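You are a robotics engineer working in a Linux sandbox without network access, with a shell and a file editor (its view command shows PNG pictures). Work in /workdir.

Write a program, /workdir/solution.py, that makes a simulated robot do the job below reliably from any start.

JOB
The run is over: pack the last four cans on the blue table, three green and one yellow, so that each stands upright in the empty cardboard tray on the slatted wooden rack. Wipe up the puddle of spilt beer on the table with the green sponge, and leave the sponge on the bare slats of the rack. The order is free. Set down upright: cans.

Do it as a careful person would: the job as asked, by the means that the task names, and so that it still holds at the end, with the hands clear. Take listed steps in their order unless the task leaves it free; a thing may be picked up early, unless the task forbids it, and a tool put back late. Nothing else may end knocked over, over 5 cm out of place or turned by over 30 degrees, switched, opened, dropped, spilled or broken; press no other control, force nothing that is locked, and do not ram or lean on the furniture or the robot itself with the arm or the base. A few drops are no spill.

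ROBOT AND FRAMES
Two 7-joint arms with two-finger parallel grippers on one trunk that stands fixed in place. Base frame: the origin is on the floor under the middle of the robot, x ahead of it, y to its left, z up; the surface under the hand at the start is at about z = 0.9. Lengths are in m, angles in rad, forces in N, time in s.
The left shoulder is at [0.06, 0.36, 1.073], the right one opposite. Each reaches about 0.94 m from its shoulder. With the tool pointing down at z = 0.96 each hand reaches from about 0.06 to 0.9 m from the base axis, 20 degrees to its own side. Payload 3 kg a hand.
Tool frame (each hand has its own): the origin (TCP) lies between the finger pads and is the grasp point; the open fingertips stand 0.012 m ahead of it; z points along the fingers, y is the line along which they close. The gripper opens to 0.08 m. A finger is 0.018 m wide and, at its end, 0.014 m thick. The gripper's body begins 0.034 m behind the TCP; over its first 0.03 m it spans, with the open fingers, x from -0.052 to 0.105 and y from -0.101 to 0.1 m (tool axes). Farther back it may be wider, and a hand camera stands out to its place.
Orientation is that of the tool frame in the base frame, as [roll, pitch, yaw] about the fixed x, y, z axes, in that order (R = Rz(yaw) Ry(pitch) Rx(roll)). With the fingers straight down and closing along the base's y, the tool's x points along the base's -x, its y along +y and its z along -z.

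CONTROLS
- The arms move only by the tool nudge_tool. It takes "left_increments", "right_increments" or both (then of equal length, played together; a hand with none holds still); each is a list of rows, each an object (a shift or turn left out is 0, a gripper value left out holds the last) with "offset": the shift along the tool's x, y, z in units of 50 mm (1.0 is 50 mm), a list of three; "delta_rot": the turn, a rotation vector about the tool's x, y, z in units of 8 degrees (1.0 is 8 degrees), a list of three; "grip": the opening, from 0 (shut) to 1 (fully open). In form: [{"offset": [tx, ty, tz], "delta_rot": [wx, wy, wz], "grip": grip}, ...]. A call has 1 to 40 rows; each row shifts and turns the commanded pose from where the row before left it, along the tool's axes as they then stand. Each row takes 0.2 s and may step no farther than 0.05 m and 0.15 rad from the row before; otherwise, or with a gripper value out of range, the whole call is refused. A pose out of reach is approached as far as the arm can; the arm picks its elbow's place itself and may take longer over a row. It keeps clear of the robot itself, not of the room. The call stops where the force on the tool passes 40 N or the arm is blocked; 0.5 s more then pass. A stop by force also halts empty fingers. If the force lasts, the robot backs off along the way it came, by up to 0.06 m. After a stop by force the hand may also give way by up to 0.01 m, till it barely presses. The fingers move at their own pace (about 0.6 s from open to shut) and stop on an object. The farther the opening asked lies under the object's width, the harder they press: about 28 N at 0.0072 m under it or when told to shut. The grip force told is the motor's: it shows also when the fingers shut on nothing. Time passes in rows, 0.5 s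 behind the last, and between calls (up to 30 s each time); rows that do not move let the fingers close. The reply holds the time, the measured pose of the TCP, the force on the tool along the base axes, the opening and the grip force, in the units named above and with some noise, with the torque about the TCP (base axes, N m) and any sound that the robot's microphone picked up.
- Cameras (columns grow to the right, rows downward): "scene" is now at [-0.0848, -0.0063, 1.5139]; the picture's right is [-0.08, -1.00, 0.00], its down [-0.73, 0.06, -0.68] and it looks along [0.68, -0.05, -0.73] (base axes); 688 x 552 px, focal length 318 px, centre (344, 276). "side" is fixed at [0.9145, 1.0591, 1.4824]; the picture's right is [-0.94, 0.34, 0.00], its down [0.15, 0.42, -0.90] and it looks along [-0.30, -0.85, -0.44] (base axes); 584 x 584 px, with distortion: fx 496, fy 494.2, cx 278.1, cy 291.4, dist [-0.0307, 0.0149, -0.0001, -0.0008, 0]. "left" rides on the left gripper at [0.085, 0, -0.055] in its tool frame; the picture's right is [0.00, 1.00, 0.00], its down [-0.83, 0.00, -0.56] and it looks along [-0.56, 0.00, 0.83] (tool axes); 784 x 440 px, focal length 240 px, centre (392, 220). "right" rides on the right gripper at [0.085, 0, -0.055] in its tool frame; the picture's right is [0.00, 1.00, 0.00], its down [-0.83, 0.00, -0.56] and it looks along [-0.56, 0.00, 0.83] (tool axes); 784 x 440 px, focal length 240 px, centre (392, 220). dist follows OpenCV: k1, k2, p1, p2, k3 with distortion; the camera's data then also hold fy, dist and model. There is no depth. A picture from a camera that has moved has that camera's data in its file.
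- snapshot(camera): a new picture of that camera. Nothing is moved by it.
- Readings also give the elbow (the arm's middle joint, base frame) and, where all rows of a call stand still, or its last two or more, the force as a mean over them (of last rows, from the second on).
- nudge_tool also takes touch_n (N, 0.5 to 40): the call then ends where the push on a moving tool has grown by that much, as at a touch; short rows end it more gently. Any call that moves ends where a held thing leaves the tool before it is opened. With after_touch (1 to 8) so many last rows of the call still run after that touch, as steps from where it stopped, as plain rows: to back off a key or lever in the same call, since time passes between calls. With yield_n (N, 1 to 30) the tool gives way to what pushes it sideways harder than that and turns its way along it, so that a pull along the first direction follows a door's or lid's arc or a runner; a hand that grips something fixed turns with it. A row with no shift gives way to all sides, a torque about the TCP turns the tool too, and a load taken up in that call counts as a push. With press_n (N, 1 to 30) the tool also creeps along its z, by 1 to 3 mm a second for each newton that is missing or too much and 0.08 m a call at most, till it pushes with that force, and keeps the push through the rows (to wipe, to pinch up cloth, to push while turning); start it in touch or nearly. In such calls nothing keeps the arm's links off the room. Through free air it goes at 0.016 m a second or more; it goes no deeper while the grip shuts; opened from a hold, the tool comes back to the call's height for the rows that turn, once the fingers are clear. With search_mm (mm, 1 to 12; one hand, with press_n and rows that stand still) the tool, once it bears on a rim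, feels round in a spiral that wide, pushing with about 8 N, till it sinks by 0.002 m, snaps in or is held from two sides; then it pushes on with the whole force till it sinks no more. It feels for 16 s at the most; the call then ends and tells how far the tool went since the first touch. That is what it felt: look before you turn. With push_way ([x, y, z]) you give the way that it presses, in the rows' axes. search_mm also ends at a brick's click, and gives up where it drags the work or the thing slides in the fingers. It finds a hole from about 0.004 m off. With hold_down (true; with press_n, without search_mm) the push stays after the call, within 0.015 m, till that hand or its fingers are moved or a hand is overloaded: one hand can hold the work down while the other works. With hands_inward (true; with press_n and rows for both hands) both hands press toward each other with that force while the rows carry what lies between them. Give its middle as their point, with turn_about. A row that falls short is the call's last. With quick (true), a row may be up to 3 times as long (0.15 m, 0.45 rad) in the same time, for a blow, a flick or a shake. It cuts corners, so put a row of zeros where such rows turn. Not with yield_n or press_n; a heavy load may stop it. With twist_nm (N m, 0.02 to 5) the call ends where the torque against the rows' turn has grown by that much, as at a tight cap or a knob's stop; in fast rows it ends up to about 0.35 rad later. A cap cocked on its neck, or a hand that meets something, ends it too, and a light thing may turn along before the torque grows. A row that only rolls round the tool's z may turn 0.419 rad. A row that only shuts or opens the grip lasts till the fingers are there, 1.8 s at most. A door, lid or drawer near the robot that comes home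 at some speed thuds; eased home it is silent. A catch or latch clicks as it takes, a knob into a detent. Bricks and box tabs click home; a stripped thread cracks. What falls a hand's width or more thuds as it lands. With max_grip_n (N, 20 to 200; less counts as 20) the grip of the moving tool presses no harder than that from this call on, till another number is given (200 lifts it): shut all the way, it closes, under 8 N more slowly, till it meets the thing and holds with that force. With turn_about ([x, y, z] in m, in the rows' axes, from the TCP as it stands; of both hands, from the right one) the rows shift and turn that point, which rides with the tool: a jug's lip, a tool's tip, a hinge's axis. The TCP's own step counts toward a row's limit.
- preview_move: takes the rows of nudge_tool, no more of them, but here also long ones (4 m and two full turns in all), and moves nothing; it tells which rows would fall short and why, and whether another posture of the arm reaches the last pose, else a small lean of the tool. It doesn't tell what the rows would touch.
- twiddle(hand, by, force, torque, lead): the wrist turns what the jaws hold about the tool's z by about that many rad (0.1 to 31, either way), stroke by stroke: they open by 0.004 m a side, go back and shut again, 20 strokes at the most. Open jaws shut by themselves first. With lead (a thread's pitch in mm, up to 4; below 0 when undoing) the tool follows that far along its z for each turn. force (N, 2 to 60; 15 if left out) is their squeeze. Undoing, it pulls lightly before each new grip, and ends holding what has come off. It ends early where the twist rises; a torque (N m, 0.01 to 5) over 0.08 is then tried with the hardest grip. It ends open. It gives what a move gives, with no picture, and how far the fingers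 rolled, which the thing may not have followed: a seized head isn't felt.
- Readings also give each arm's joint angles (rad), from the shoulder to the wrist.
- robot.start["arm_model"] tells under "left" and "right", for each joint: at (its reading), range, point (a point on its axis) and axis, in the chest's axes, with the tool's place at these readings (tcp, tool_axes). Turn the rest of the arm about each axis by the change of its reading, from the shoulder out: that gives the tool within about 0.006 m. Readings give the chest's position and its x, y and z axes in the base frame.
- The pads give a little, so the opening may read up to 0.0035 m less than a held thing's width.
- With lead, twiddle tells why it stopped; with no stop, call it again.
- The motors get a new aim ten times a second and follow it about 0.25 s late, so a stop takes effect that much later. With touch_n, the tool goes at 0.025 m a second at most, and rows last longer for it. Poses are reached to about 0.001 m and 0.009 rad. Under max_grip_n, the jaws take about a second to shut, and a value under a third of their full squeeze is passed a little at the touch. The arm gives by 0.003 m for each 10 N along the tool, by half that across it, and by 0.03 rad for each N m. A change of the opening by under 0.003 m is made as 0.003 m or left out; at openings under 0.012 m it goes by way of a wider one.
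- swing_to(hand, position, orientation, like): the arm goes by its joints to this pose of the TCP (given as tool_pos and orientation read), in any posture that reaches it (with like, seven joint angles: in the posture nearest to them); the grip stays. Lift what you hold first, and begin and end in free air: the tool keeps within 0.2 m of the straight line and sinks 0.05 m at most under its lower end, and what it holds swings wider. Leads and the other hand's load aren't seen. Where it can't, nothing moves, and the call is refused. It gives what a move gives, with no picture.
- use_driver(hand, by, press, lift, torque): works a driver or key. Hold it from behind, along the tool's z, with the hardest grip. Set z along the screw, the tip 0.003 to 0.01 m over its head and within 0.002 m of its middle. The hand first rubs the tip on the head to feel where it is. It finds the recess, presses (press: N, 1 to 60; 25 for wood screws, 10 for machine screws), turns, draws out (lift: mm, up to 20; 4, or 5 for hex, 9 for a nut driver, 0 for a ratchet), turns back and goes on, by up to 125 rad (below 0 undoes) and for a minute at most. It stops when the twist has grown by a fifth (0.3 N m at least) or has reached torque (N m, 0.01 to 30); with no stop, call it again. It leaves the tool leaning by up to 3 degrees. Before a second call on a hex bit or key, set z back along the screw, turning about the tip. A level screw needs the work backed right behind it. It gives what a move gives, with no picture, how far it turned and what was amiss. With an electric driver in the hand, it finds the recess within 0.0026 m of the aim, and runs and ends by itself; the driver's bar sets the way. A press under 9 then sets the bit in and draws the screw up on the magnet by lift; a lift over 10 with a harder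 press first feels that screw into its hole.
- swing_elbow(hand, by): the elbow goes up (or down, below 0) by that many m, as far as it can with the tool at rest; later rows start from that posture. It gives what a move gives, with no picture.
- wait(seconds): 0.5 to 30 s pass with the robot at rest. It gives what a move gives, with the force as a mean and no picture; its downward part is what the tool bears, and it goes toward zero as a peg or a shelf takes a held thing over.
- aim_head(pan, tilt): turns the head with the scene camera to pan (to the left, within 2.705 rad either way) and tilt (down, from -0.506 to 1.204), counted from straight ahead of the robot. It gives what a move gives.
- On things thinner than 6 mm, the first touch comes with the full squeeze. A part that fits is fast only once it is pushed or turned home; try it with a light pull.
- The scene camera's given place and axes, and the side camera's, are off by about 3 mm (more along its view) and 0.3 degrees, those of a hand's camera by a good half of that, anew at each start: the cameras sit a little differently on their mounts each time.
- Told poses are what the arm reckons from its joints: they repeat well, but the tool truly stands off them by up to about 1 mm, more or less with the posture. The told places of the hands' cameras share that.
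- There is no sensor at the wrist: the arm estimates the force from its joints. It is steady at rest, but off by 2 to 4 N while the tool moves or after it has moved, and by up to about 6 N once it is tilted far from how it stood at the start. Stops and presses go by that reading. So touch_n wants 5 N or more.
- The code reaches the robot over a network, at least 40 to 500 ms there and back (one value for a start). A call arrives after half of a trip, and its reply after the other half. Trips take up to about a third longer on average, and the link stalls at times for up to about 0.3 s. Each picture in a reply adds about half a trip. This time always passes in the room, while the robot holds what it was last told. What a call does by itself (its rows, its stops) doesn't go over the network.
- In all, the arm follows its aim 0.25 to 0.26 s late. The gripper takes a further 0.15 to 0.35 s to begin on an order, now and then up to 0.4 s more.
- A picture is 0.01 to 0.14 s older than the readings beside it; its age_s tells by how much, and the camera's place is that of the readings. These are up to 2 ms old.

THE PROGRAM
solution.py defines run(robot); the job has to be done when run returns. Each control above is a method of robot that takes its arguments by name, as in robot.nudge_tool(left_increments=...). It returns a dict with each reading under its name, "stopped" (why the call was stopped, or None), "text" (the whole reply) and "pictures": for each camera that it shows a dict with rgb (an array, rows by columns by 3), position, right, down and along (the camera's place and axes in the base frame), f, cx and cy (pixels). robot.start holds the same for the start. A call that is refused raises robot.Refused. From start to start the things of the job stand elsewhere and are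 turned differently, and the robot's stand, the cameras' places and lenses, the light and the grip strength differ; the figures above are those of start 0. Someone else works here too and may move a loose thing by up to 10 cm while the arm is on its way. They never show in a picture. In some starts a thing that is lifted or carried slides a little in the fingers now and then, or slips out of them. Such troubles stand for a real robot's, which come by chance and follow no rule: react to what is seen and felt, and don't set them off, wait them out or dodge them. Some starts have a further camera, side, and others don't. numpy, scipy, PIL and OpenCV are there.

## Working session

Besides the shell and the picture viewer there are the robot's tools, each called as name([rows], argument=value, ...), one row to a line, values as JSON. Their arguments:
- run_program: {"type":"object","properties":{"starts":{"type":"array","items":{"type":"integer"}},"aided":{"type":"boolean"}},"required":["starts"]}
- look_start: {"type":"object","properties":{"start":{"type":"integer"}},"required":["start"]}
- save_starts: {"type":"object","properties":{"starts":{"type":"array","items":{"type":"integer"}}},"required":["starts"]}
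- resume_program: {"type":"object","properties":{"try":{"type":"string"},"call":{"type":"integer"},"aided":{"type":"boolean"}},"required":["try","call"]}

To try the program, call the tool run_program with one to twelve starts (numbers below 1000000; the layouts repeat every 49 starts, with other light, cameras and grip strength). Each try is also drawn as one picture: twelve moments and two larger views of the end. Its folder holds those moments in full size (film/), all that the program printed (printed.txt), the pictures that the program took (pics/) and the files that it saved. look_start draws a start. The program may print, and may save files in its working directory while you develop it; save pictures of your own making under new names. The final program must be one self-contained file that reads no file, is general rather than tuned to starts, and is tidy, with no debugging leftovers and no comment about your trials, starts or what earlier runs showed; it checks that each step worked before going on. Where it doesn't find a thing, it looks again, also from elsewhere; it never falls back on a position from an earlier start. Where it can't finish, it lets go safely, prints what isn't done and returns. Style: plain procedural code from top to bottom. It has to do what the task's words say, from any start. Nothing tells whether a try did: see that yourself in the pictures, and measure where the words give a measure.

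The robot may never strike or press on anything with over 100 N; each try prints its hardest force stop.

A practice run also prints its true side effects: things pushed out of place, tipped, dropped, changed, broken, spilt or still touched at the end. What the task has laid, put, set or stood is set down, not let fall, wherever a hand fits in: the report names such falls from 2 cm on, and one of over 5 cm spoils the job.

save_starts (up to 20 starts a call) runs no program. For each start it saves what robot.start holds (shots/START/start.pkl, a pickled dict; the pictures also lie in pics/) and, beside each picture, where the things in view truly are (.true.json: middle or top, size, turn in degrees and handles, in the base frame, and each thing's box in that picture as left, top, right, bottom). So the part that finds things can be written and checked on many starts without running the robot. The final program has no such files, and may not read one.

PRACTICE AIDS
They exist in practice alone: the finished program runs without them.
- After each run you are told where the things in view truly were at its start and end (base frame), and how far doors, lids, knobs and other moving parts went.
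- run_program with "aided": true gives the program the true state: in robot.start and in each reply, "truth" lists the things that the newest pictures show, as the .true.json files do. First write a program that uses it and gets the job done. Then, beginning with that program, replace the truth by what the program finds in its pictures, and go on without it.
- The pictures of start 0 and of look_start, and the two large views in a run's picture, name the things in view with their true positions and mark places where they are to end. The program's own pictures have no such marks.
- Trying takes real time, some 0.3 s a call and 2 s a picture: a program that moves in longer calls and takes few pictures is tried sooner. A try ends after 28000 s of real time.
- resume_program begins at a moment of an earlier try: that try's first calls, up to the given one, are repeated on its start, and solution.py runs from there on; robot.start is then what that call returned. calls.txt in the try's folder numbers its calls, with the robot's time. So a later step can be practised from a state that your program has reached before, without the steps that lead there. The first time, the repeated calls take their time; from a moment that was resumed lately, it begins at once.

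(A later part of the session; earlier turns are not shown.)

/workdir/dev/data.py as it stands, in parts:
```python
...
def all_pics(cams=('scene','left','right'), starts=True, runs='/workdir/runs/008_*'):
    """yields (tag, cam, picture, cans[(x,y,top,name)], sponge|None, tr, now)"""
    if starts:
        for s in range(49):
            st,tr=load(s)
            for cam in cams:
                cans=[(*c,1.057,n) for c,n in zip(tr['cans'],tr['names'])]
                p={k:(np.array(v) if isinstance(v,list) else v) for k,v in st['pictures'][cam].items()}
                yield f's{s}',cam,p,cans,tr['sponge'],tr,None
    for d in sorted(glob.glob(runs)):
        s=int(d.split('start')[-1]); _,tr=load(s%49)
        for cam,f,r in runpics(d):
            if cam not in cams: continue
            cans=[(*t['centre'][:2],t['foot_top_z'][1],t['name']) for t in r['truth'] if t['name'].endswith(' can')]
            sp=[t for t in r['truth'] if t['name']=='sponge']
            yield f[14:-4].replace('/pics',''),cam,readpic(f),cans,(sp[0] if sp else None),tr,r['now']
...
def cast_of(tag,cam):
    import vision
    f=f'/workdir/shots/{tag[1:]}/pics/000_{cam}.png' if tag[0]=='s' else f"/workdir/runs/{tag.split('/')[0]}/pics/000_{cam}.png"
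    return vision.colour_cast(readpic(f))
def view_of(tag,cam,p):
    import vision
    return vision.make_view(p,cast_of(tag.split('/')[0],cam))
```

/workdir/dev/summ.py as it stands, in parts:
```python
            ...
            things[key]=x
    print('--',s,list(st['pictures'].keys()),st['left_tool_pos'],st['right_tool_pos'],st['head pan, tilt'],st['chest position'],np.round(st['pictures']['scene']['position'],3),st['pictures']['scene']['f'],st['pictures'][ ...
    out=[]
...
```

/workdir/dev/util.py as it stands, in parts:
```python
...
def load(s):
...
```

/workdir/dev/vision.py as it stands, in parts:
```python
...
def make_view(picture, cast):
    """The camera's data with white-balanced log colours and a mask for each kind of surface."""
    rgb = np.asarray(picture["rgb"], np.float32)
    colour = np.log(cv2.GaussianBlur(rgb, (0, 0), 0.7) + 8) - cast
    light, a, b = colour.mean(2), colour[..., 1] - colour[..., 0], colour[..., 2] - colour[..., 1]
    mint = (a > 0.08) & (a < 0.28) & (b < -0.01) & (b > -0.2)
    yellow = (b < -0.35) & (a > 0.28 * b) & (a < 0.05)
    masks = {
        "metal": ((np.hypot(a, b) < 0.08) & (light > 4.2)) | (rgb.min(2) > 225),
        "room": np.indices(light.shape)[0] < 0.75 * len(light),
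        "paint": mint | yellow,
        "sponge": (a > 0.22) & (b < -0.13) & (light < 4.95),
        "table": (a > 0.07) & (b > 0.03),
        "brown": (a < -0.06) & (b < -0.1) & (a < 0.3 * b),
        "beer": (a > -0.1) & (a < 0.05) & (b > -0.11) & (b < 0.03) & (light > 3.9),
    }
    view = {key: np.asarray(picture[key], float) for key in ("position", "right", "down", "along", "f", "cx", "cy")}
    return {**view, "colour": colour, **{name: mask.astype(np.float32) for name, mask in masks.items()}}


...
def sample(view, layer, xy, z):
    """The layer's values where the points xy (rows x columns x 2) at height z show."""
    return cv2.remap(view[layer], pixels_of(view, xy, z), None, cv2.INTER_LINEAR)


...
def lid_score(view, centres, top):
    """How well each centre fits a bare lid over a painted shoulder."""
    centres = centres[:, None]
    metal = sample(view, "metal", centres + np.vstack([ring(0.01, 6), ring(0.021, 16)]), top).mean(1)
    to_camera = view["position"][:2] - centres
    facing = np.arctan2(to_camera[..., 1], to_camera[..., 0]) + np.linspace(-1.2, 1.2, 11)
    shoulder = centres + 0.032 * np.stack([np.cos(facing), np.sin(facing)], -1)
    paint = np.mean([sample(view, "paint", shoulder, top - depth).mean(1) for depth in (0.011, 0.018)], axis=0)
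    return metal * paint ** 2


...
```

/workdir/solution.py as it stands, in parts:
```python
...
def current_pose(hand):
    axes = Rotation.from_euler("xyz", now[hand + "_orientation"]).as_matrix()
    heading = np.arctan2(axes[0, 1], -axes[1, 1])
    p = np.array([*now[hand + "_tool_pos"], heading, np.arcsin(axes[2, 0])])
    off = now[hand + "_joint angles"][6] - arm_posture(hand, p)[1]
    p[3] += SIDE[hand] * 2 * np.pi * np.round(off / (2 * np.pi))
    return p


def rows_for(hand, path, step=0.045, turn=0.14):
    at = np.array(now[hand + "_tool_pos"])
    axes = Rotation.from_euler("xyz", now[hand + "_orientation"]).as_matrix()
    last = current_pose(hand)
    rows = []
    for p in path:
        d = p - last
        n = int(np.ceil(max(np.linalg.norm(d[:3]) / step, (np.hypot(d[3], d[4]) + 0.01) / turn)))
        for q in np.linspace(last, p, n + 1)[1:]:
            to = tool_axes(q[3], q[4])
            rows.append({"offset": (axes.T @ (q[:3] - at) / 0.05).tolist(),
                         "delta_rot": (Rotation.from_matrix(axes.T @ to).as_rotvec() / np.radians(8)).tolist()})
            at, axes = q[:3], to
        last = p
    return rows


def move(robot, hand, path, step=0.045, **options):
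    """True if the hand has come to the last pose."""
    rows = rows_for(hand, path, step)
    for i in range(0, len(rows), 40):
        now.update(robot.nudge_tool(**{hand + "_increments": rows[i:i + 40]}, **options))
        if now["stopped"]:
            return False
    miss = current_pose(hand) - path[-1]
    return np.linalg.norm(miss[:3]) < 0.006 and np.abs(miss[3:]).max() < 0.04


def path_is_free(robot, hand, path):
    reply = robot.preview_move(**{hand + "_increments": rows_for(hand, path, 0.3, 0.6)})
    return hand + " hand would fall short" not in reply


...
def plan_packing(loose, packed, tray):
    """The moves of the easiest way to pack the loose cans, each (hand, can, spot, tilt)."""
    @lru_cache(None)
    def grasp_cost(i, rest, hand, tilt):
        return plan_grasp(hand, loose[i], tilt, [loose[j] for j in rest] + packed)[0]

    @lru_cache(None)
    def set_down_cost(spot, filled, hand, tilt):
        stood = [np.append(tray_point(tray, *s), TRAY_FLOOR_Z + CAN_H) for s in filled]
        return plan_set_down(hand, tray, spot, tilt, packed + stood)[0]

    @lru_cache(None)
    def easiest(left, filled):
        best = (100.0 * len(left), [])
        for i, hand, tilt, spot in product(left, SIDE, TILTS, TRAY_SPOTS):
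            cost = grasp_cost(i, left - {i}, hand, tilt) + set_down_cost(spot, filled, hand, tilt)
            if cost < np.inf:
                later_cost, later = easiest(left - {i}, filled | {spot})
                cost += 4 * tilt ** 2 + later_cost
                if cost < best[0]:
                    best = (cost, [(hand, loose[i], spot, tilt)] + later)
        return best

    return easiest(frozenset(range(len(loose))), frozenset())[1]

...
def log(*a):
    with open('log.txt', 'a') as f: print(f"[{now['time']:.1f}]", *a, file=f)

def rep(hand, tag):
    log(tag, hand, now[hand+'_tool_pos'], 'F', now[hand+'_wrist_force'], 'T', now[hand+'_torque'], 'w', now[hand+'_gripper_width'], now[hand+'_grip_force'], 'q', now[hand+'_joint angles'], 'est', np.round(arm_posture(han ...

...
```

View /workdir/dev/a.png

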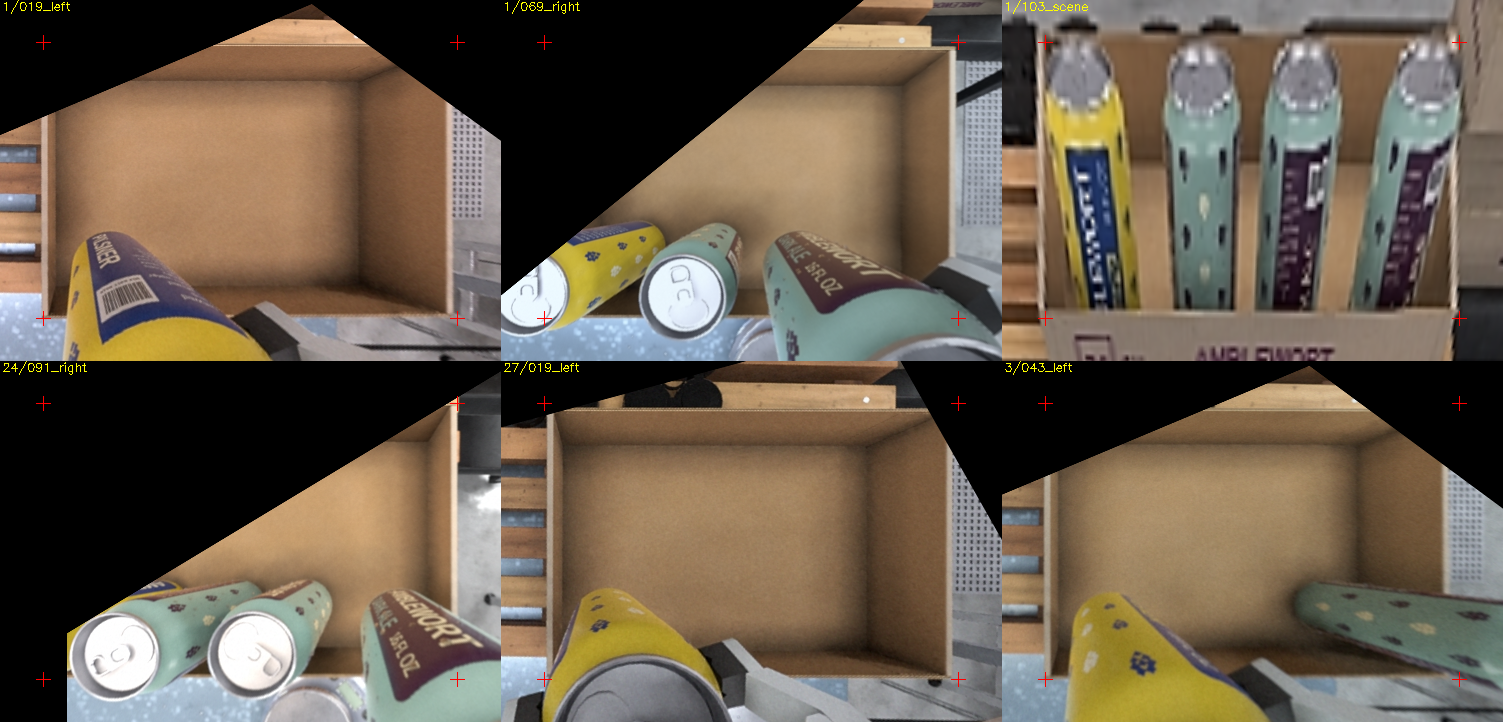

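```bash
cd /workdir/dev; cat > core.py <<'E'
"""Packs four cans into the tray on the rack, wipes up the beer and leaves the sponge on the rack's slats.

A hand's pose is (x, y, z, heading, tilt): heading is the side on which its camera stands, and tilt swings
the fingers from straight down toward that side. A can is (x, y, height of its lid). The tray is (x, y, the
direction across it away from the robot), and the sponge (x, y, direction of its long side, height of its base).
"""
from functools import lru_cache
from itertools import product

import cv2
import numpy as np
from scipy.spatial.transform import Rotation

TABLE_Z = 0.90
RACK_Z = 0.942
TRAY_FLOOR_Z = 0.945
TRAY_RIM_Z = 1.016
TRAY_LENGTH, TRAY_DEPTH = 0.406, 0.271
CAN_COUNT = 4
CAN_R, LID_R, CAN_H = 0.033, 0.027, 0.157
SPONGE_LENGTH, SPONGE_WIDTH, SPONGE_H = 0.09, 0.06, 0.032
SPONGE_HOLD = 0.021  # the grasp point's height over the sponge's base

WORK_CENTRE, WORK_REACH = np.array([0.55, 0.05]), 0.7
SHOULDER = {"left": np.array([0.06, 0.36, 1.073]), "right": np.array([0.06, -0.36, 1.073])}
SIDE = {"left": 1.0, "right": -1.0}
UP = np.array([0.0, 0.0, 1.0, 0.0, 0.0])
OPEN = 0.08
TILTS = (0.0, 0.22, 0.44, 0.66)
TRAY_SPOTS = ((-0.078, -0.143), (-0.078, -0.043), (-0.078, 0.043), (-0.078, 0.143),
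              (0.015, -0.143), (0.015, 0.143))  # (inward, along) from the tray's middle
HAND_POINTS = np.array(
    [(x, y, -0.034) for x in np.linspace(-0.052, 0.105, 9) for y in np.linspace(-0.1, 0.1, 11)]
    + [(x, side * y, z) for x in (-0.009, 0.009) for side in (-1, 1)
       for y, z in ((0.04, 0.012), (0.054, 0.012), (0.059, -0.01), (0.065, -0.02), (0.068, -0.034))])

now = {}  # the latest readings
casts = {}  # each camera's tint


# ---------------------------------------------------------------- geometry

def unit(angle):
    return np.stack([np.cos(angle), np.sin(angle)], -1)


def distance(a, b):
    return np.linalg.norm(a[..., :2] - b[..., :2], axis=-1)


def point_in(frame, inward, along):
    return frame[:2] + inward * unit(frame[2]) + along * unit(frame[2] + np.pi / 2)


def place_in(frame, xy):
    offset = xy[..., :2] - frame[:2]
    return offset @ unit(frame[2]), offset @ unit(frame[2] + np.pi / 2)


def gap_to_tray(tray, xy):
    """How far xy lies outside the tray's walls; below 0 inside."""
    inward, along = place_in(tray, xy)
    return np.maximum(np.abs(inward) - TRAY_DEPTH / 2, np.abs(along) - TRAY_LENGTH / 2)


def gap_to_lane(xy, a, b):
    share = np.clip((xy[:2] - a) @ (b - a) / ((b - a) @ (b - a)), 0, 1)
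    return distance(xy, a + share * (b - a))


def grid(centre, reach, step, angle=0.0):
    ticks = np.arange(-round(reach / step), round(reach / step) + 1) * step
    return point_in(np.append(centre[:2], angle), ticks[:, None, None], ticks[None, :, None])


def ring(radius, count=24):
    return radius * unit(np.arange(count) * 2 * np.pi / count)


def disc(radius, step):
    return cv2.getStructuringElement(cv2.MORPH_ELLIPSE, (2 * round(radius / step) + 1,) * 2)


# ---------------------------------------------------------------- moving

def pose(xy, z, heading, tilt=0.0):
    return np.array([xy[0], xy[1], z, heading, tilt])


def tool_axes(p):
    ch, sh, ct, st = np.cos(p[3]), np.sin(p[3]), np.cos(p[4]), np.sin(p[4])
    return np.array([[ct * ch, sh, st * ch], [ct * sh, -ch, st * sh], [st, 0.0, -ct]])


def arm_posture(hand, p):
    """The arm's stretch from shoulder to wrist and, roughly, its last joint's angle."""
    fingers = tool_axes(p)[:, 2]
    flange = p[:3] - 0.207 * fingers - SHOULDER[hand]
    bearing = np.arctan2(flange[1], flange[0])
    out = np.array([np.cos(bearing), np.sin(bearing), 0.0])
    out -= fingers * (out @ fingers)
    wrist = flange - 0.088 * out / np.linalg.norm(out)
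    return np.linalg.norm(wrist), SIDE[hand] * (p[3] - np.pi - bearing)


def in_reach(hand, p):
    stretch, roll = arm_posture(hand, p)
    return 0.19 < stretch < 0.70 and -3.5 < roll < 1.9


def with_roll_near(hand, p, roll, period=2 * np.pi):
    """The pose turned by whole periods so that the last joint comes nearest to that angle."""
    turns = np.round((roll - arm_posture(hand, p)[1]) / period)
    return pose(p, p[2], p[3] + SIDE[hand] * period * turns, p[4])


def measured_axes(hand):
    return Rotation.from_euler("xyz", now[hand + "_orientation"]).as_matrix()


def current_pose(hand):
    axes, at = measured_axes(hand), now[hand + "_tool_pos"]
    p = pose(at, at[2], np.arctan2(axes[0, 1], -axes[1, 1]), np.arcsin(axes[2, 0]))
    return with_roll_near(hand, p, now[hand + "_joint angles"][6])


def rows_for(hand, path, step, turn):
    last, axes = current_pose(hand), measured_axes(hand)
    rows = []
    for goal in path:
        way = goal - last
        count = int(np.ceil(max(np.linalg.norm(way[:3]) / step, (np.linalg.norm(way[3:]) + 0.01) / turn)))
        for p in np.linspace(last, goal, count + 1)[1:]:
            rotation = Rotation.from_matrix(axes.T @ tool_axes(p)).as_rotvec()
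            rows.append({"offset": (axes.T @ (p - last)[:3] / 0.05).tolist(),
                         "delta_rot": (rotation / np.radians(8)).tolist()})
            last, axes = p, tool_axes(p)
    return rows


def move(robot, hand, path, step=0.045, **options):
    """Goes straight from pose to pose. True if the hand has come to the last one."""
    rows = rows_for(hand, path, step, 0.14)
    for first in range(0, len(rows), 40):
        now.update(robot.nudge_tool(**{hand + "_increments": rows[first:first + 40]}, **options))
        if now["stopped"]:
            return False
    miss = current_pose(hand) - path[-1]
    return np.linalg.norm(miss[:3]) < 0.008 and np.abs(miss[3:]).max() < 0.05


def path_is_free(robot, hand, path):
    return hand + " hand would fall short" not in robot.preview_move(
        **{hand + "_increments": rows_for(hand, path, 0.3, 0.6)})


def lower_till_touch(robot, hand, p, below):
    """Lowers what is held to at most so far below the pose. Gives the touch's height over the pose."""
    move(robot, hand, [p + 0.02 * UP], step=0.005, touch_n=8)
    if not now["stopped"]:
        move(robot, hand, [p - below * UP], step=0.0025, touch_n=5)
    return current_pose(hand)[2] - p[2]


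def set_grip(robot, hand, width):
    now.update(robot.nudge_tool(**{hand + "_increments": [{"grip": width / OPEN}]}))


def holds_can(hand):
    return 0.05 < now[hand + "_gripper_width"] < 0.072


def holds_sponge(hand):
    return now[hand + "_grip_force"] > 4 and now[hand + "_gripper_width"] < 0.06


def rise(robot, hand, z):
    p = current_pose(hand)
    return p[2] > z - 0.005 or move(robot, hand, [pose(p, z, p[3], p[4])], step=0.03)


def park(robot, hand):
    """Takes the hand up and out to its side, clear of the other arm and of the scene camera's view."""
    rise(robot, hand, 1.17)
    return move(robot, hand, [pose((0.38, 0.52 * SIDE[hand]), 1.30, np.pi - SIDE[hand] * np.pi / 2)])


# ---------------------------------------------------------------- taking pictures

def colour_cast(picture):
    """The camera's tint, from the robot's grey parts at the foot of the picture."""
    rgb = np.asarray(picture["rgb"], np.float32)
    greys = np.log(rgb[-len(rgb) // 4::2, ::2].reshape(-1, 3) + 8)
    greys = greys[(greys.min(1) > np.log(50)) & (greys.max(1) < np.log(245))]
    greys -= greys.mean(1, keepdims=True)
    cast = np.median(greys, axis=0)
    for radius in (0.12, 0.08, 0.06):
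        cast = greys[np.linalg.norm(greys - cast, axis=1) < radius].mean(0)
    return cast


def make_view(picture, cast):
    """The camera's data with white-balanced log colours and a mask for each kind of surface."""
    rgb = np.asarray(picture["rgb"], np.float32)
    colour = np.log(cv2.GaussianBlur(rgb, (0, 0), 0.7) + 8) - cast
    light = colour.mean(2)
    green, blue = colour[..., 1] - colour[..., 0], colour[..., 2] - colour[..., 1]
    mint = (green > 0.08) & (green < 0.28) & (blue < -0.01) & (blue > -0.2)
    yellow = (blue < -0.35) & (green > 0.28 * blue) & (green < 0.05)
    table = (green > 0.07) & (blue > 0.03)
    table_light = np.median(light[table]) if table.any() else 0.0
    masks = {
        "table": table,
        "paint": mint | yellow,
        "metal": ((np.hypot(green, blue) < 0.08) & (light > 4.2)) | (rgb.min(2) > 225),
        "sponge": (green > 0.22) & (blue < -0.13) & (light < 4.95),
        "brown": (green < -0.06) & (blue < -0.1) & (green < 0.3 * blue),
        "beer": (np.hypot(green + 0.02, blue + 0.03) < 0.1) & (light < table_light - 0.15),
    }
    view = {key: np.asarray(picture[key], float) for key in ("position", "right", "down", "along", "f", "cx", "cy")}
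    return {**view, "colour": colour, **{name: mask.astype(np.float32) for name, mask in masks.items()}}


def sample(view, layer, xy, z):
    """The layer's values where the points xy (rows x columns x 2) at height z show."""
    ray = np.concatenate([xy, np.full(xy.shape[:-1] + (1,), z)], -1) - view["position"]
    scale = view["f"] / np.maximum(ray @ view["along"], 1e-3)
    column = view["cx"] - 0.5 + scale * (ray @ view["right"])
    row = view["cy"] - 0.5 + scale * (ray @ view["down"])
    return cv2.remap(view[layer], column.astype(np.float32), row.astype(np.float32), cv2.INTER_LINEAR)


def share_around(view, layer, xy, z, radius):
    return sample(view, layer, xy[None, None, :2] + ring(radius), z).mean()


def look(robot, camera):
    return make_view(robot.snapshot(camera=camera)["pictures"][camera], casts[camera])


def look_from_above(robot, xy):
    """A picture of that place by the nearer hand, which is parked again afterward."""
    hand = min(SIDE, key=lambda name: distance(SHOULDER[name], xy))
    way = xy[:2] - SHOULDER[hand][:2]
    bearing = np.arctan2(way[1], way[0])
    stand = SHOULDER[hand][:2] + np.clip(np.linalg.norm(way) - 0.14, 0.35, 0.72) * unit(bearing)
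    move(robot, hand, [with_roll_near(hand, pose(stand, 1.30, bearing, 0.6), -np.pi)])
    view = look(robot, hand)
    park(robot, hand)
    return view


def views_round(robot):
    """Pictures of the table from one place after another, for as long as they are asked for."""
    for camera in ("scene", "left", "right"):
        yield look(robot, camera)
    pan, tilt = robot.start["head pan, tilt"]
    for turn in (0.4, -0.4):
        robot.aim_head(pan=pan + turn, tilt=tilt)
        view = look(robot, "scene")
        now.update(robot.aim_head(pan=pan, tilt=tilt))
        yield view
    for turn in (0.0, 0.6, -0.6):
        yield look_from_above(robot, 0.6 * unit(pan + turn))


def search(robot, finder):
    for view in views_round(robot):
        found = finder(view)
        if found is not None:
            return found
    return None


# ---------------------------------------------------------------- finding things

def lid_scores(view, centres, top):
    """How well each centre fits a bare lid over a painted shoulder."""
    centres = centres[:, None]
    metal = sample(view, "metal", centres + np.vstack([ring(0.01, 6), ring(0.021, 16)]), top).mean(1)
    to_camera = view["position"][:2] - centres
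    facing = np.arctan2(to_camera[..., 1], to_camera[..., 0]) + np.linspace(-1.1, 1.1, 11)
    shoulder = centres + 0.032 * unit(facing)
    paint = np.mean([sample(view, "paint", shoulder, top - depth).mean(1) for depth in (0.011, 0.018)], axis=0)
    return metal * paint ** 2


def find_lids(view, top, centre=WORK_CENTRE, reach=WORK_REACH):
    """The cans whose lids would lie at that height, the clearest first."""
    points = grid(centre, reach, 0.003)
    metal = cv2.blur(sample(view, "metal", points, top), (11, 11))
    paint = cv2.blur(sample(view, "paint", points, top), (27, 27))
    points = points[(metal > 0.7) & (paint > 0.04)][:30000]
    scores = lid_scores(view, points, top) if len(points) else np.zeros(1)
    cans = []
    while scores.max() > 0.4:
        near = distance(points, points[scores.argmax()]) < 0.05
        cans.append(np.append(points[near & (scores > 0.9 * scores.max())].mean(0), top))
        scores[near] = 0
    return cans


def centre_on_rim(view, can):
    """The can's exact place from its rim in a close picture, or None if no rim shows there."""
    centres = grid(can, 0.012, 0.0005).reshape(-1, 1, 2)
    rings = [sample(view, "colour", centres + ring(LID_R + off, 48), can[2]) for off in (-0.003, -0.001, 0.001)]
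    scores = np.minimum(np.linalg.norm(np.diff(rings, axis=0), axis=3) / 0.6, 1).mean((0, 2))
    return np.append(centres[scores.argmax(), 0], can[2]) if scores.max() > 0.45 else None


def find_cans(view, tray):
    """The upright cans in the tray, on the table and on the rack."""
    cans = []
    for lid in find_lids(view, TABLE_Z + CAN_H):
        camera, top = view["position"], TRAY_FLOOR_Z + CAN_H
        raised = camera + (lid - camera) * (top - camera[2]) / (lid[2] - camera[2])
        if gap_to_tray(tray, raised) < 0:
            cans.append(raised)
        elif share_around(view, "table", lid, TABLE_Z, 0.11) > 0.1:
            cans.append(lid)
        elif share_around(view, "brown", raised, RACK_Z, 0.06) > 0.4:
            cans.append(raised)
    return cans


def tray_scores(view, centre, reach, step, angle):
    """Points round centre and how well a tray, turned by that angle, fits at each."""
    points = grid(centre, reach + TRAY_LENGTH / 2, step, angle)
    length, depth, gap = (round(size / step) for size in (TRAY_LENGTH / 2, TRAY_DEPTH / 2, 0.004))
    cans = cv2.dilate(sample(view, "paint", points, TRAY_RIM_Z), np.ones((round(0.04 / step),) * 2))

    def edges(z, axis):
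        colour = sample(view, "colour", points, z)
        change = np.roll(colour, gap, axis) - np.roll(colour, -gap, axis)
        change -= 0.7 * change.mean(2, keepdims=True)
        return np.minimum(np.linalg.norm(change, axis=2) / 0.15, 1)

    across = edges(TRAY_RIM_Z, 0)
    rims = cv2.blur(across, (2 * length, 1))
    ends = cv2.blur(edges(TRAY_RIM_Z, 1) * (1 - 0.7 * cans), (1, 2 * depth))
    foot = cv2.blur(edges(RACK_Z, 0), (2 * length, 1))
    outline = np.mean([np.roll(rims, depth, 0), np.roll(rims, -depth, 0), np.roll(foot, depth, 0),
                       np.roll(ends, length, 1), np.roll(ends, -length, 1)], axis=0)
    inside = (2 * length - 4 * gap, 2 * depth - 4 * gap)
    cardboard = cv2.blur(np.maximum(sample(view, "brown", points, TRAY_RIM_Z), cans), inside)
    scores = (outline - cv2.blur(across * (1 - cans), inside)) * cardboard ** 2
    return points[length:-length, length:-length].reshape(-1, 2), scores[length:-length, length:-length].ravel()


def find_tray(view, guess, reach, turn):
    """The tray within that reach and turn of the guess, or None."""
    for reach, step, turns in ((reach, 0.005, np.arange(-turn, turn + 0.01, 0.05)),
                               (0.012, 0.002, np.linspace(-0.05, 0.05, 11))):
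        fits = []
        for angle in guess[2] + turns:
            points, scores = tray_scores(view, guess, reach, step, angle)
            fits.append((scores.max(), *points[scores.argmax()], angle))
        guess = np.array(max(fits)[1:])
    return guess if max(fits)[0] > 0.33 else None


def find_sponges(view, base, centre=WORK_CENTRE, reach=WORK_REACH):
    """Green blocks of the sponge's size that would lie at that height."""
    step = 0.002
    points = grid(centre, reach, step)
    footprint = sample(view, "sponge", points, base) * sample(view, "sponge", points, base + SPONGE_H) > 0.5
    footprint = cv2.morphologyEx(footprint.astype(np.uint8), cv2.MORPH_CLOSE, disc(0.005, step))
    sponges = []
    for outline in cv2.findContours(footprint, cv2.RETR_EXTERNAL, cv2.CHAIN_APPROX_SIMPLE)[0]:
        corners = points[0, 0] + step * cv2.boxPoints(cv2.minAreaRect(outline))[:, ::-1]
        short, long = sorted(np.diff(corners[:3], axis=0), key=np.linalg.norm)
        if abs(np.linalg.norm(short) - SPONGE_WIDTH) < 0.02 and abs(np.linalg.norm(long) - SPONGE_LENGTH) < 0.025:
            sponges.append(np.array([*corners.mean(0), np.arctan2(long[1], long[0]), base]))
    return sponges


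def find_sponge(view):
    """The sponge on the table or on the rack, or None."""
    for base, surface in ((TABLE_Z, "table"), (RACK_Z, "brown")):
        for sponge in find_sponges(view, base):
            if share_around(view, surface, sponge, base, 0.075) > 0.3:
                return sponge
    return None


def find_puddle(view):
    """The points of a dark patch with the table all round it, and the points of the table there; or None."""
    step = 0.003
    points = grid(WORK_CENTRE, WORK_REACH, step)
    beer, table = sample(view, "beer", points, TABLE_Z), sample(view, "table", points, TABLE_Z)
    core = disc(0.025, step).astype(np.float32)
    band = disc(0.08, step) - np.pad(disc(0.065, step), round(0.08 / step) - round(0.065 / step)).astype(np.float32)
    scores = cv2.filter2D(beer, -1, core / core.sum()) * cv2.filter2D(table, -1, band / band.sum())
    if scores.max() < 0.6:
        return None
    centre = points.reshape(-1, 2)[scores.argmax()]
    solid = cv2.morphologyEx(beer, cv2.MORPH_OPEN, disc(0.006, step)) > 0.5
    for _ in range(4):
        wet = solid & (distance(points, centre) < 0.058)
        centre = points[wet].mean(0)
    surface = cv2.erode((wet | (table > 0.5)).astype(np.uint8), disc(0.003, step)) > 0
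    return points[wet], points[surface & (distance(points, centre) < 0.08)]


def beer_is_gone(view, site):
    """True if the table shows at all these points, with no beer on it."""
    beer, table = (sample(view, layer, site[None], TABLE_Z) > 0.5 for layer in ("beer", "table"))
    return beer.sum() < 6 and table.mean() > 0.9


def find_rack_spot(view, hand, tray):
    """The hand's pose for setting the sponge well within the bare slats, or None."""
    step = 0.005
    points = grid(tray, WORK_REACH, step)
    slats = sample(view, "brown", points, RACK_Z) * sample(view, "brown", points, TABLE_Z) > 0.5
    slats = cv2.morphologyEx(slats.astype(np.uint8), cv2.MORPH_CLOSE, disc(0.015, step))
    margin = step * cv2.distanceTransform(slats, cv2.DIST_L2, 5)
    free = (margin > 0.05) & (gap_to_tray(tray, points) > 0.14)
    points, margin = points[free], margin[free]
    for i in np.argsort(0.1 * distance(points, SHOULDER[hand]) - np.minimum(margin, 0.1)):
        p = with_roll_near(hand, pose(points[i], RACK_Z + SPONGE_HOLD, tray[2]), -2.0)
        if in_reach(hand, p + 0.04 * UP):
            return p
    return None


# ---------------------------------------------------------------- planning the packing

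def grasp_depth(tilt):
    """How far under the lid the grasp point can go with the palm still clear of the can."""
    return 0.030 - 0.017 * tilt


def clearance(p, cans):
    """The least sideways gap between the open hand and the cans."""
    points = p[:3] + HAND_POINTS @ tool_axes(p).T
    return min([distance(points[points[:, 2] < can[2] + 0.002], can).min(initial=1.0) - CAN_R for can in cans],
               default=1.0)


def easiest_poses(hand, stops, tilt, cans):
    """The cost and poses of the best heading for these stops (xy, z), the first of which lies among the cans."""
    best = (np.inf, [])
    for heading in np.pi - SIDE[hand] * np.radians(np.arange(-60, 280, 8)):
        poses = [pose(xy, z, heading, tilt) for xy, z in stops]
        if all(in_reach(hand, p) for p in poses):
            gap = clearance(poses[0], cans)
            stretch, roll = np.max([arm_posture(hand, p) for p in poses], axis=0)
            cost = 80 * max(0.0, 0.02 - gap) + 0.1 * (roll + 2.0) ** 2 + 30 * max(0.0, stretch - 0.66)
            if gap > 0.007 and cost < best[0]:
                best = (cost, poses)
    return best


def plan_grasp(hand, can, tilt, others):
    """The cost, and the poses at the can and with it lifted over the others."""
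    heights = np.array([can[2], TABLE_Z + 2 * CAN_H + 0.018]) - grasp_depth(tilt)
    cost, poses = easiest_poses(hand, [(can, z) for z in heights], tilt, others)
    return cost + 2 * distance(can, SHOULDER[hand]), poses


def plan_set_down(hand, tray, spot, tilt, packed):
    """The cost, and the poses before the tray, at its wall, over the spot and at the spot."""
    gate, wall, slot = (point_in(tray, inward, spot[1]) for inward in (-0.18, -0.135, spot[0]))
    if any(distance(can, slot) < 2 * CAN_R + 0.01 for can in packed):
        return np.inf, []
    hold = CAN_H - grasp_depth(tilt)
    in_lane = [can[2] for can in packed if gap_to_lane(can, gate, slot) < 2 * CAN_R + 0.01]
    over = max([TRAY_RIM_Z] + in_lane) + 0.02 + hold
    high = max(over, TABLE_Z + CAN_H + 0.018 + hold)
    stops = [(slot, TRAY_FLOOR_Z + hold), (slot, over), (wall, high), (gate, high)]
    cost, poses = easiest_poses(hand, stops, tilt, packed)
    return cost + len(in_lane) + 8 * (spot[0] - TRAY_SPOTS[0][0]), poses[::-1]


def plan_packing(loose, packed, tray, failed):
    """The moves of the easiest way to pack the loose cans, each (hand, can, spot, tilt).

    A way of taking a can that is listed as failed is chosen only if there is no other.
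    """
    @lru_cache(None)
    def grasp_cost(i, rest, hand, tilt):
        tried = sum(h == hand and t == tilt and distance(can, loose[i]) < 0.03 for h, can, _, t in failed)
        return plan_grasp(hand, loose[i], tilt, [loose[j] for j in rest] + packed)[0] + 5 * tried

    @lru_cache(None)
    def set_down_cost(spot, filled, hand, tilt):
        stood = [np.append(point_in(tray, *other), TRAY_FLOOR_Z + CAN_H) for other in filled]
        return plan_set_down(hand, tray, spot, tilt, packed + stood)[0]

    @lru_cache(None)
    def easiest(left, filled):
        best = (100.0 * len(left), [])
        for i, hand, tilt, spot in product(left, SIDE, TILTS, TRAY_SPOTS):
            cost = grasp_cost(i, left - {i}, hand, tilt) + set_down_cost(spot, filled, hand, tilt)
            if cost < np.inf:
                later_cost, later = easiest(left - {i}, filled | {spot})
                cost += 4 * tilt ** 2 + later_cost
                if cost < best[0]:
                    best = (cost, [(hand, loose[i], spot, tilt)] + later)
        return best

    return easiest(frozenset(range(len(loose))), frozenset())[1]


# ---------------------------------------------------------------- the cans

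def locate_tray(robot, known):
    """The tray's exact place, or None. It is measured from above unless it still stands where it did."""
    if known is not None:
        rough = find_tray(look(robot, "scene"), known, 0.15, 0.5)
        if rough is not None and distance(rough, known) < 0.025 and abs(rough[2] - known[2]) < 0.05:
            return known
    rough = search(robot, lambda view: find_tray(view, np.append(WORK_CENTRE, 0.0), 0.55, 1.25))
    if rough is None:
        return None
    exact = find_tray(look_from_above(robot, rough), rough, 0.08, 0.15)
    return rough if exact is None else exact


def locate_cans(robot, tray):
    """The loose cans and the packed ones. A packed can that is seen near a spot counts as on it."""
    cans = []
    for view in views_round(robot):
        cans += [can for can in find_cans(view, tray) if all(distance(can, other) > 0.05 for other in cans)]
        if len(cans) >= CAN_COUNT:
            break
    packed = [can for can in cans if gap_to_tray(tray, can) < 0]
    for can, spot in product(packed, TRAY_SPOTS):
        if distance(can, point_in(tray, *spot)) < 0.025:
            can[:2] = point_in(tray, *spot)
    return [can for can in cans if gap_to_tray(tray, can) >= 0], packed


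def pick_can(robot, hand, can, tilt, others):
    """Takes the can and lifts it. Gives the pose at which it was taken, or None with the hand empty."""
    grasp, lifted = plan_grasp(hand, can, tilt, others)[1]
    if not move(robot, hand, [grasp + 0.13 * UP, grasp + 0.06 * UP]):
        return None
    view = look(robot, hand)
    lids = [lid for lid in find_lids(view, can[2], can, 0.06) if distance(lid, can) < 0.03]
    exact = centre_on_rim(view, lids[0] if lids else can)
    if exact is None:
        return None
    grasp[:2] = lifted[:2] = exact[:2]
    if not (move(robot, hand, [grasp + 0.055 * UP]) and move(robot, hand, [grasp], step=0.005, touch_n=8)):
        return None
    set_grip(robot, hand, 0.0)
    if holds_can(hand) and move(robot, hand, [lifted], step=0.025) and holds_can(hand):
        return grasp
    put_back(robot, hand, grasp)
    return None


def put_back(robot, hand, grasp):
    """Sets a can that is still held down where it was taken, and opens the hand."""
    if holds_can(hand):
        move(robot, hand, [pose(grasp, current_pose(hand)[2], grasp[3], grasp[4])], step=0.035)
        lower_till_touch(robot, hand, grasp, 0.008)
    set_grip(robot, hand, OPEN)


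def pack_can(robot, hand, can, spot, tilt, loose, packed, tray):
    """One try at moving a can to its spot in the tray. True if it was set down there."""
    grasp = pick_can(robot, hand, can, tilt, [other for other in loose if other is not can] + packed)
    if grasp is None:
        return False
    gate, wall, over, slot = plan_set_down(hand, tray, spot, tilt, packed)[1]
    if path_is_free(robot, hand, [gate, wall, over, slot]):
        if move(robot, hand, [gate, wall, over], step=0.035) and holds_can(hand):
            if lower_till_touch(robot, hand, slot, 0.008) < 0.035:
                set_grip(robot, hand, OPEN)
                move(robot, hand, [over, gate], step=0.03)
                return True
        rise(robot, hand, gate[2])
    put_back(robot, hand, grasp)
    return False


def pack_cans(robot, tray):
    """Packs can after can, looking anew before each. Gives the tray's place and the number of cans in it."""
    failed = []
    for attempt in range(3 * CAN_COUNT + 1):
        loose, packed = locate_cans(robot, tray)
        moves = plan_packing(loose, packed, tray, failed)
        if len(packed) >= CAN_COUNT or not moves or attempt == 3 * CAN_COUNT:
            return tray, len(packed)
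        if not pack_can(robot, *moves[0], loose, packed, tray):
            failed.append(moves[0])
        park(robot, moves[0][0])
        seen = locate_tray(robot, tray)
        tray = tray if seen is None else seen


# ---------------------------------------------------------------- the sponge

def pick_sponge(robot, hand, sponge, roll):
    """Takes the sponge across its width and lifts it. Gives its exact place, or None with the hand empty."""
    def grasp_at(place):
        return with_roll_near(hand, pose(place, place[3] + SPONGE_HOLD, place[2]), roll, np.pi)

    grasp = grasp_at(sponge)
    move(robot, hand, [pose(grasp, 1.16, grasp[3]), grasp + 0.08 * UP])
    seen = find_sponges(look(robot, hand), sponge[3], sponge, 0.12)
    if not seen or distance(seen[0], sponge) > 0.03:
        return None
    roll = arm_posture(hand, grasp)[1]
    grasp = grasp_at(seen[0])
    if not (move(robot, hand, [grasp + 0.06 * UP]) and move(robot, hand, [grasp], step=0.005, touch_n=8)):
        return None
    set_grip(robot, hand, 0.024)
    if holds_sponge(hand) and move(robot, hand, [grasp + 0.1 * UP], step=0.03) and holds_sponge(hand):
        return seen[0]
    lay_down(robot, hand, grasp)
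    return None


def lay_down(robot, hand, p):
    """Sets the sponge, if it is still held, down at that pose, and opens the hand."""
    if holds_sponge(hand):
        move(robot, hand, [pose(p, max(current_pose(hand)[2], p[2] + 0.035), p[3]), p + 0.035 * UP])
        lower_till_touch(robot, hand, p, 0.012)
    set_grip(robot, hand, OPEN)


def wipe(robot, hand, wet, heading, spread):
    """Presses the sponge on the table and draws it over the wet points and back, in two lanes."""
    frame = np.append(wet.mean(0), heading)
    inward, along = place_in(frame, wet)
    near, far = inward.min() + 0.028 - spread, inward.max() - 0.028 + spread
    left, right = along.max() + 0.01 + spread, along.min() + 0.008 - spread
    corners = [point_in(frame, *corner) for corner in ((far, left), (far, right), (near, right), (near, left))]
    first = with_roll_near(hand, pose(corners[0], TABLE_Z + SPONGE_HOLD, heading), -2.0)
    if move(robot, hand, [first + 0.1 * UP, first + 0.03 * UP]) and holds_sponge(hand):
        height = lower_till_touch(robot, hand, first, 0.011)
        if height < 0.015:
            lanes = [pose(corner, first[2] + height - 0.001, first[3]) for corner in corners]
            move(robot, hand, lanes, step=0.012, press_n=5)
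    rise(robot, hand, first[2] + 0.1)


def sponge_is_stowed(sponge, tray):
    return sponge is not None and sponge[3] == RACK_Z and gap_to_tray(tray, sponge) > SPONGE_WIDTH / 2


def wipe_and_stow(robot, tray):
    """Wipes till the beer is gone and leaves the sponge on the slats. Tells whether each of them is done."""
    wet, site = search(robot, find_puddle) or (None, None)
    wipes = 0
    for attempt in range(7):
        sponge = search(robot, find_sponge)
        dry = wet is not None and wipes > 0 and beer_is_gone(look(robot, "scene"), site)
        to_wipe = wet is not None and not dry and wipes < 3
        if sponge is None or attempt == 6 or (sponge_is_stowed(sponge, tray) and not to_wipe):
            return dry, sponge_is_stowed(sponge, tray)
        hand = min(SIDE, key=lambda name: distance(SHOULDER[name], sponge))
        spot = search(robot, lambda view: find_rack_spot(view, hand, tray))
        exact = pick_sponge(robot, hand, sponge, (-1.4, -1.4, 0.2, -2.0)[attempt % 4])
        if exact is not None:
            # The close picture shows by how much the far one misplaces things on the table.
            correction = np.clip(exact[:2] - sponge[:2], -0.012, 0.012)
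            if to_wipe:
                wipe(robot, hand, wet + correction, tray[2], 0.005 * wipes)
                wipes += holds_sponge(hand)
            if spot is None:
                spot = with_roll_near(hand, pose(exact, exact[3] + SPONGE_HOLD, tray[2]), -2.0)
            lay_down(robot, hand, spot)
        park(robot, hand)


# ---------------------------------------------------------------- the job

def run(robot):
    now.update(robot.start)
    for camera in ("scene", "left", "right"):
        casts[camera] = colour_cast(robot.start["pictures"][camera])
    for hand in SIDE:
        park(robot, hand)

    tray = locate_tray(robot, None)
    if tray is None:
        print("Not done: the tray was not found, so nothing was packed or wiped.")
        return
    tray, count = pack_cans(robot, tray)
    dry, stowed = wipe_and_stow(robot, tray)

    if count < CAN_COUNT:
        print(f"Not done: only {count} of the {CAN_COUNT} cans stand in the tray.")
    if not dry:
        print("Not done: the puddle was not seen to be wiped up.")
    if not stowed:
        print("Not done: the sponge does not lie on the rack's slats.")
    if count >= CAN_COUNT and dry and stowed:
        print("Done: the cans stand in the tray, the table is dry and the sponge lies on the slats.")
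E
cat > devtail.py <<'E'


# ======== development logging (not part of the final program)
import json as _json, time as _time
def _log(*a):
    with open('log.txt', 'a') as f: print(f"[{now.get('time', 0):.1f}]", *a, file=f)
def _fmt(x):
    if isinstance(x, np.ndarray): return f'<{len(x)} pts {np.round(x.mean(0), 3)}>' if x.ndim > 1 else str(np.round(x, 4).tolist())
    if isinstance(x, (list, tuple)): return '(' + ', '.join(_fmt(y) for y in x) + ')'
    if isinstance(x, float): return f'{x:.4f}'
    return str(x)
def _traced(fn):
    def g(*a, **k):
        r = fn(*a, **k); _log(fn.__name__, '->', _fmt(r)); return r
    return g
for _n in ('find_cans', 'centre_on_rim', 'find_tray', 'find_sponge', 'find_sponges', 'find_puddle', 'beer_is_gone', 'find_rack_spot', 'plan_packing', 'pick_can', 'pack_can', 'pick_sponge', 'lower_till_touch', 'path_is_free', 'locate_tray', 'stand_up', 'find_lying'):
    if _n in globals(): globals()[_n] = _traced(globals()[_n])
class _Proxy:
    def __init__(s, r): s.r = r; s.n = 0; s.start = r.start; s.Refused = r.Refused
    def __getattr__(s, name):
        def call(**k):
            r = getattr(s.r, name)(**k); s.n += 1
            if name == 'snapshot':
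                _log(f'#{s.n} snapshot', k['camera'])
                with open('truth.jsonl', 'a') as f: f.write(_json.dumps({'n': s.n, 'cam': k['camera'], 'time': now['time'], 'truth': r.get('truth', []), 'now': {q: now[q] for q in now if q.endswith(('tool_pos', 'orientation', 'width'))}}) + '\n')
            elif name == 'nudge_tool':
                h = 'left' if 'left_increments' in k else 'right'
                _log(f'#{s.n}', h, len(k[h + '_increments']), {q: v for q, v in k.items() if 'incr' not in q} or '', r[h + '_tool_pos'], 'F', r[h + '_wrist_force'], 'w', r[h + '_gripper_width'], r[h + '_grip_force'], 'STOP ' + r['stopped'] if r['stopped'] else '', r.get('sound') or '')
            else: _log(f'#{s.n}', name, r['text'][:200] if name == 'preview_move' else '')
            return r
        return call
_run = run
def run(robot):
    _run(_Proxy(robot))
E
cat > build.sh <<'E'
#!/bin/bash
cd /workdir/dev; if [ "$1" = final ]; then cp core.py ../solution.py; else cat core.py devtail.py > ../solution.py; fi; python -c "import ast;ast.parse(open('../solution.py').read())"; wc -l ../solution.py
E
chmod +x build.sh; sed -i 's/import vision/import core as vision/' data.py
python - <<'E'
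import pickle; st=pickle.load(open('/workdir/shots/36/start.pkl','rb')); print({k:(v if k not in('pictures','arm_model','text','truth') else '...') for k,v in st.items()})
E
cat > ev_all.py <<'E'
from data import *
from core import *
import time,sys
np.set_printoptions(suppress=True,linewidth=200)
P=[];S=[];H=[];PC=[]
for tag,cam,p,cans,sp,tr,nw in all_pics(runs=sys.argv[1] if len(sys.argv)>1 else '/workdir/runs/008_*'):
    tray=np.array([*tr['tray'],tr['tray_ang']])
    if cam=='scene':
        v=view_of(tag,cam,p)
        C=find_cans(v,tray)
        d=[min([distance(c,np.array(k[:2])) for k in cans]) for c in C]
        if len(C)!=len(cans) or max(d)>0.022: print('cans',tag,np.round(C,3).tolist(),np.round(d,3))
        s=find_sponge(v); e=None
        if sp and nw is None or (sp and nw['left_gripper_width']>0.07):
            if s is None: print('no sponge',tag)
            else:
                K=np.array(sp['corners'])[:,:2]; l=max([K[1]-K[0],K[2]-K[1]],key=np.linalg.norm)
                e=s[:2]-sp['centre'][:2]; S.append([*e,np.degrees((s[2]-np.arctan2(l[1],l[0])+np.pi/2)%np.pi-np.pi/2),s[3]+0.016-sp['centre'][2]])
        pd=find_puddle(v)
        wiped=nw is not None and sp and sp['centre'][2]>0.94
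        if pd is None and not wiped: print('no puddle',tag)
        if pd is not None:
            if wiped: print('false puddle',tag,pd[0].mean(0))
            w=(pd[0]-tr['o'])@tr['R']; P.append([*w.mean(0),*w.min(0),*w.max(0),len(w)*0.09]); site=pd[1]
            if e is not None: PC.append((pd[0].mean(0)-e-tr['o'])@tr['R'])
        elif wiped: print(tag,'gone',beer_is_gone(v,site),(sample(v,'beer',site[None],0.9)>.5).sum(),(sample(v,'table',site[None],0.9)>.5).mean().round(3))
        if nw is None:
            r=find_rack_spot(v,'left',tray)
            if r is None: print('no spot',tag)
            else: H.append((r[:2]-tr['o'])@tr['R'])
    elif nw is not None and sp and distance(np.array(nw[cam+'_tool_pos']),np.array(sp['centre']))<0.01 and nw[cam+'_gripper_width']>0.07 and nw[cam+'_tool_pos'][2]>0.96:
        s=find_sponges(view_of(tag,cam,p),0.9,np.array(sp['centre']),0.12); K=np.array(sp['corners'])[:,:2]; l=max([K[1]-K[0],K[2]-K[1]],key=np.linalg.norm)
        print('hover',tag,[(np.round(x[:2]-sp['centre'][:2],4),np.degrees((x[2]-np.arctan2(l[1],l[0])+np.pi/2)%np.pi-np.pi/2).round(1)) for x in s])
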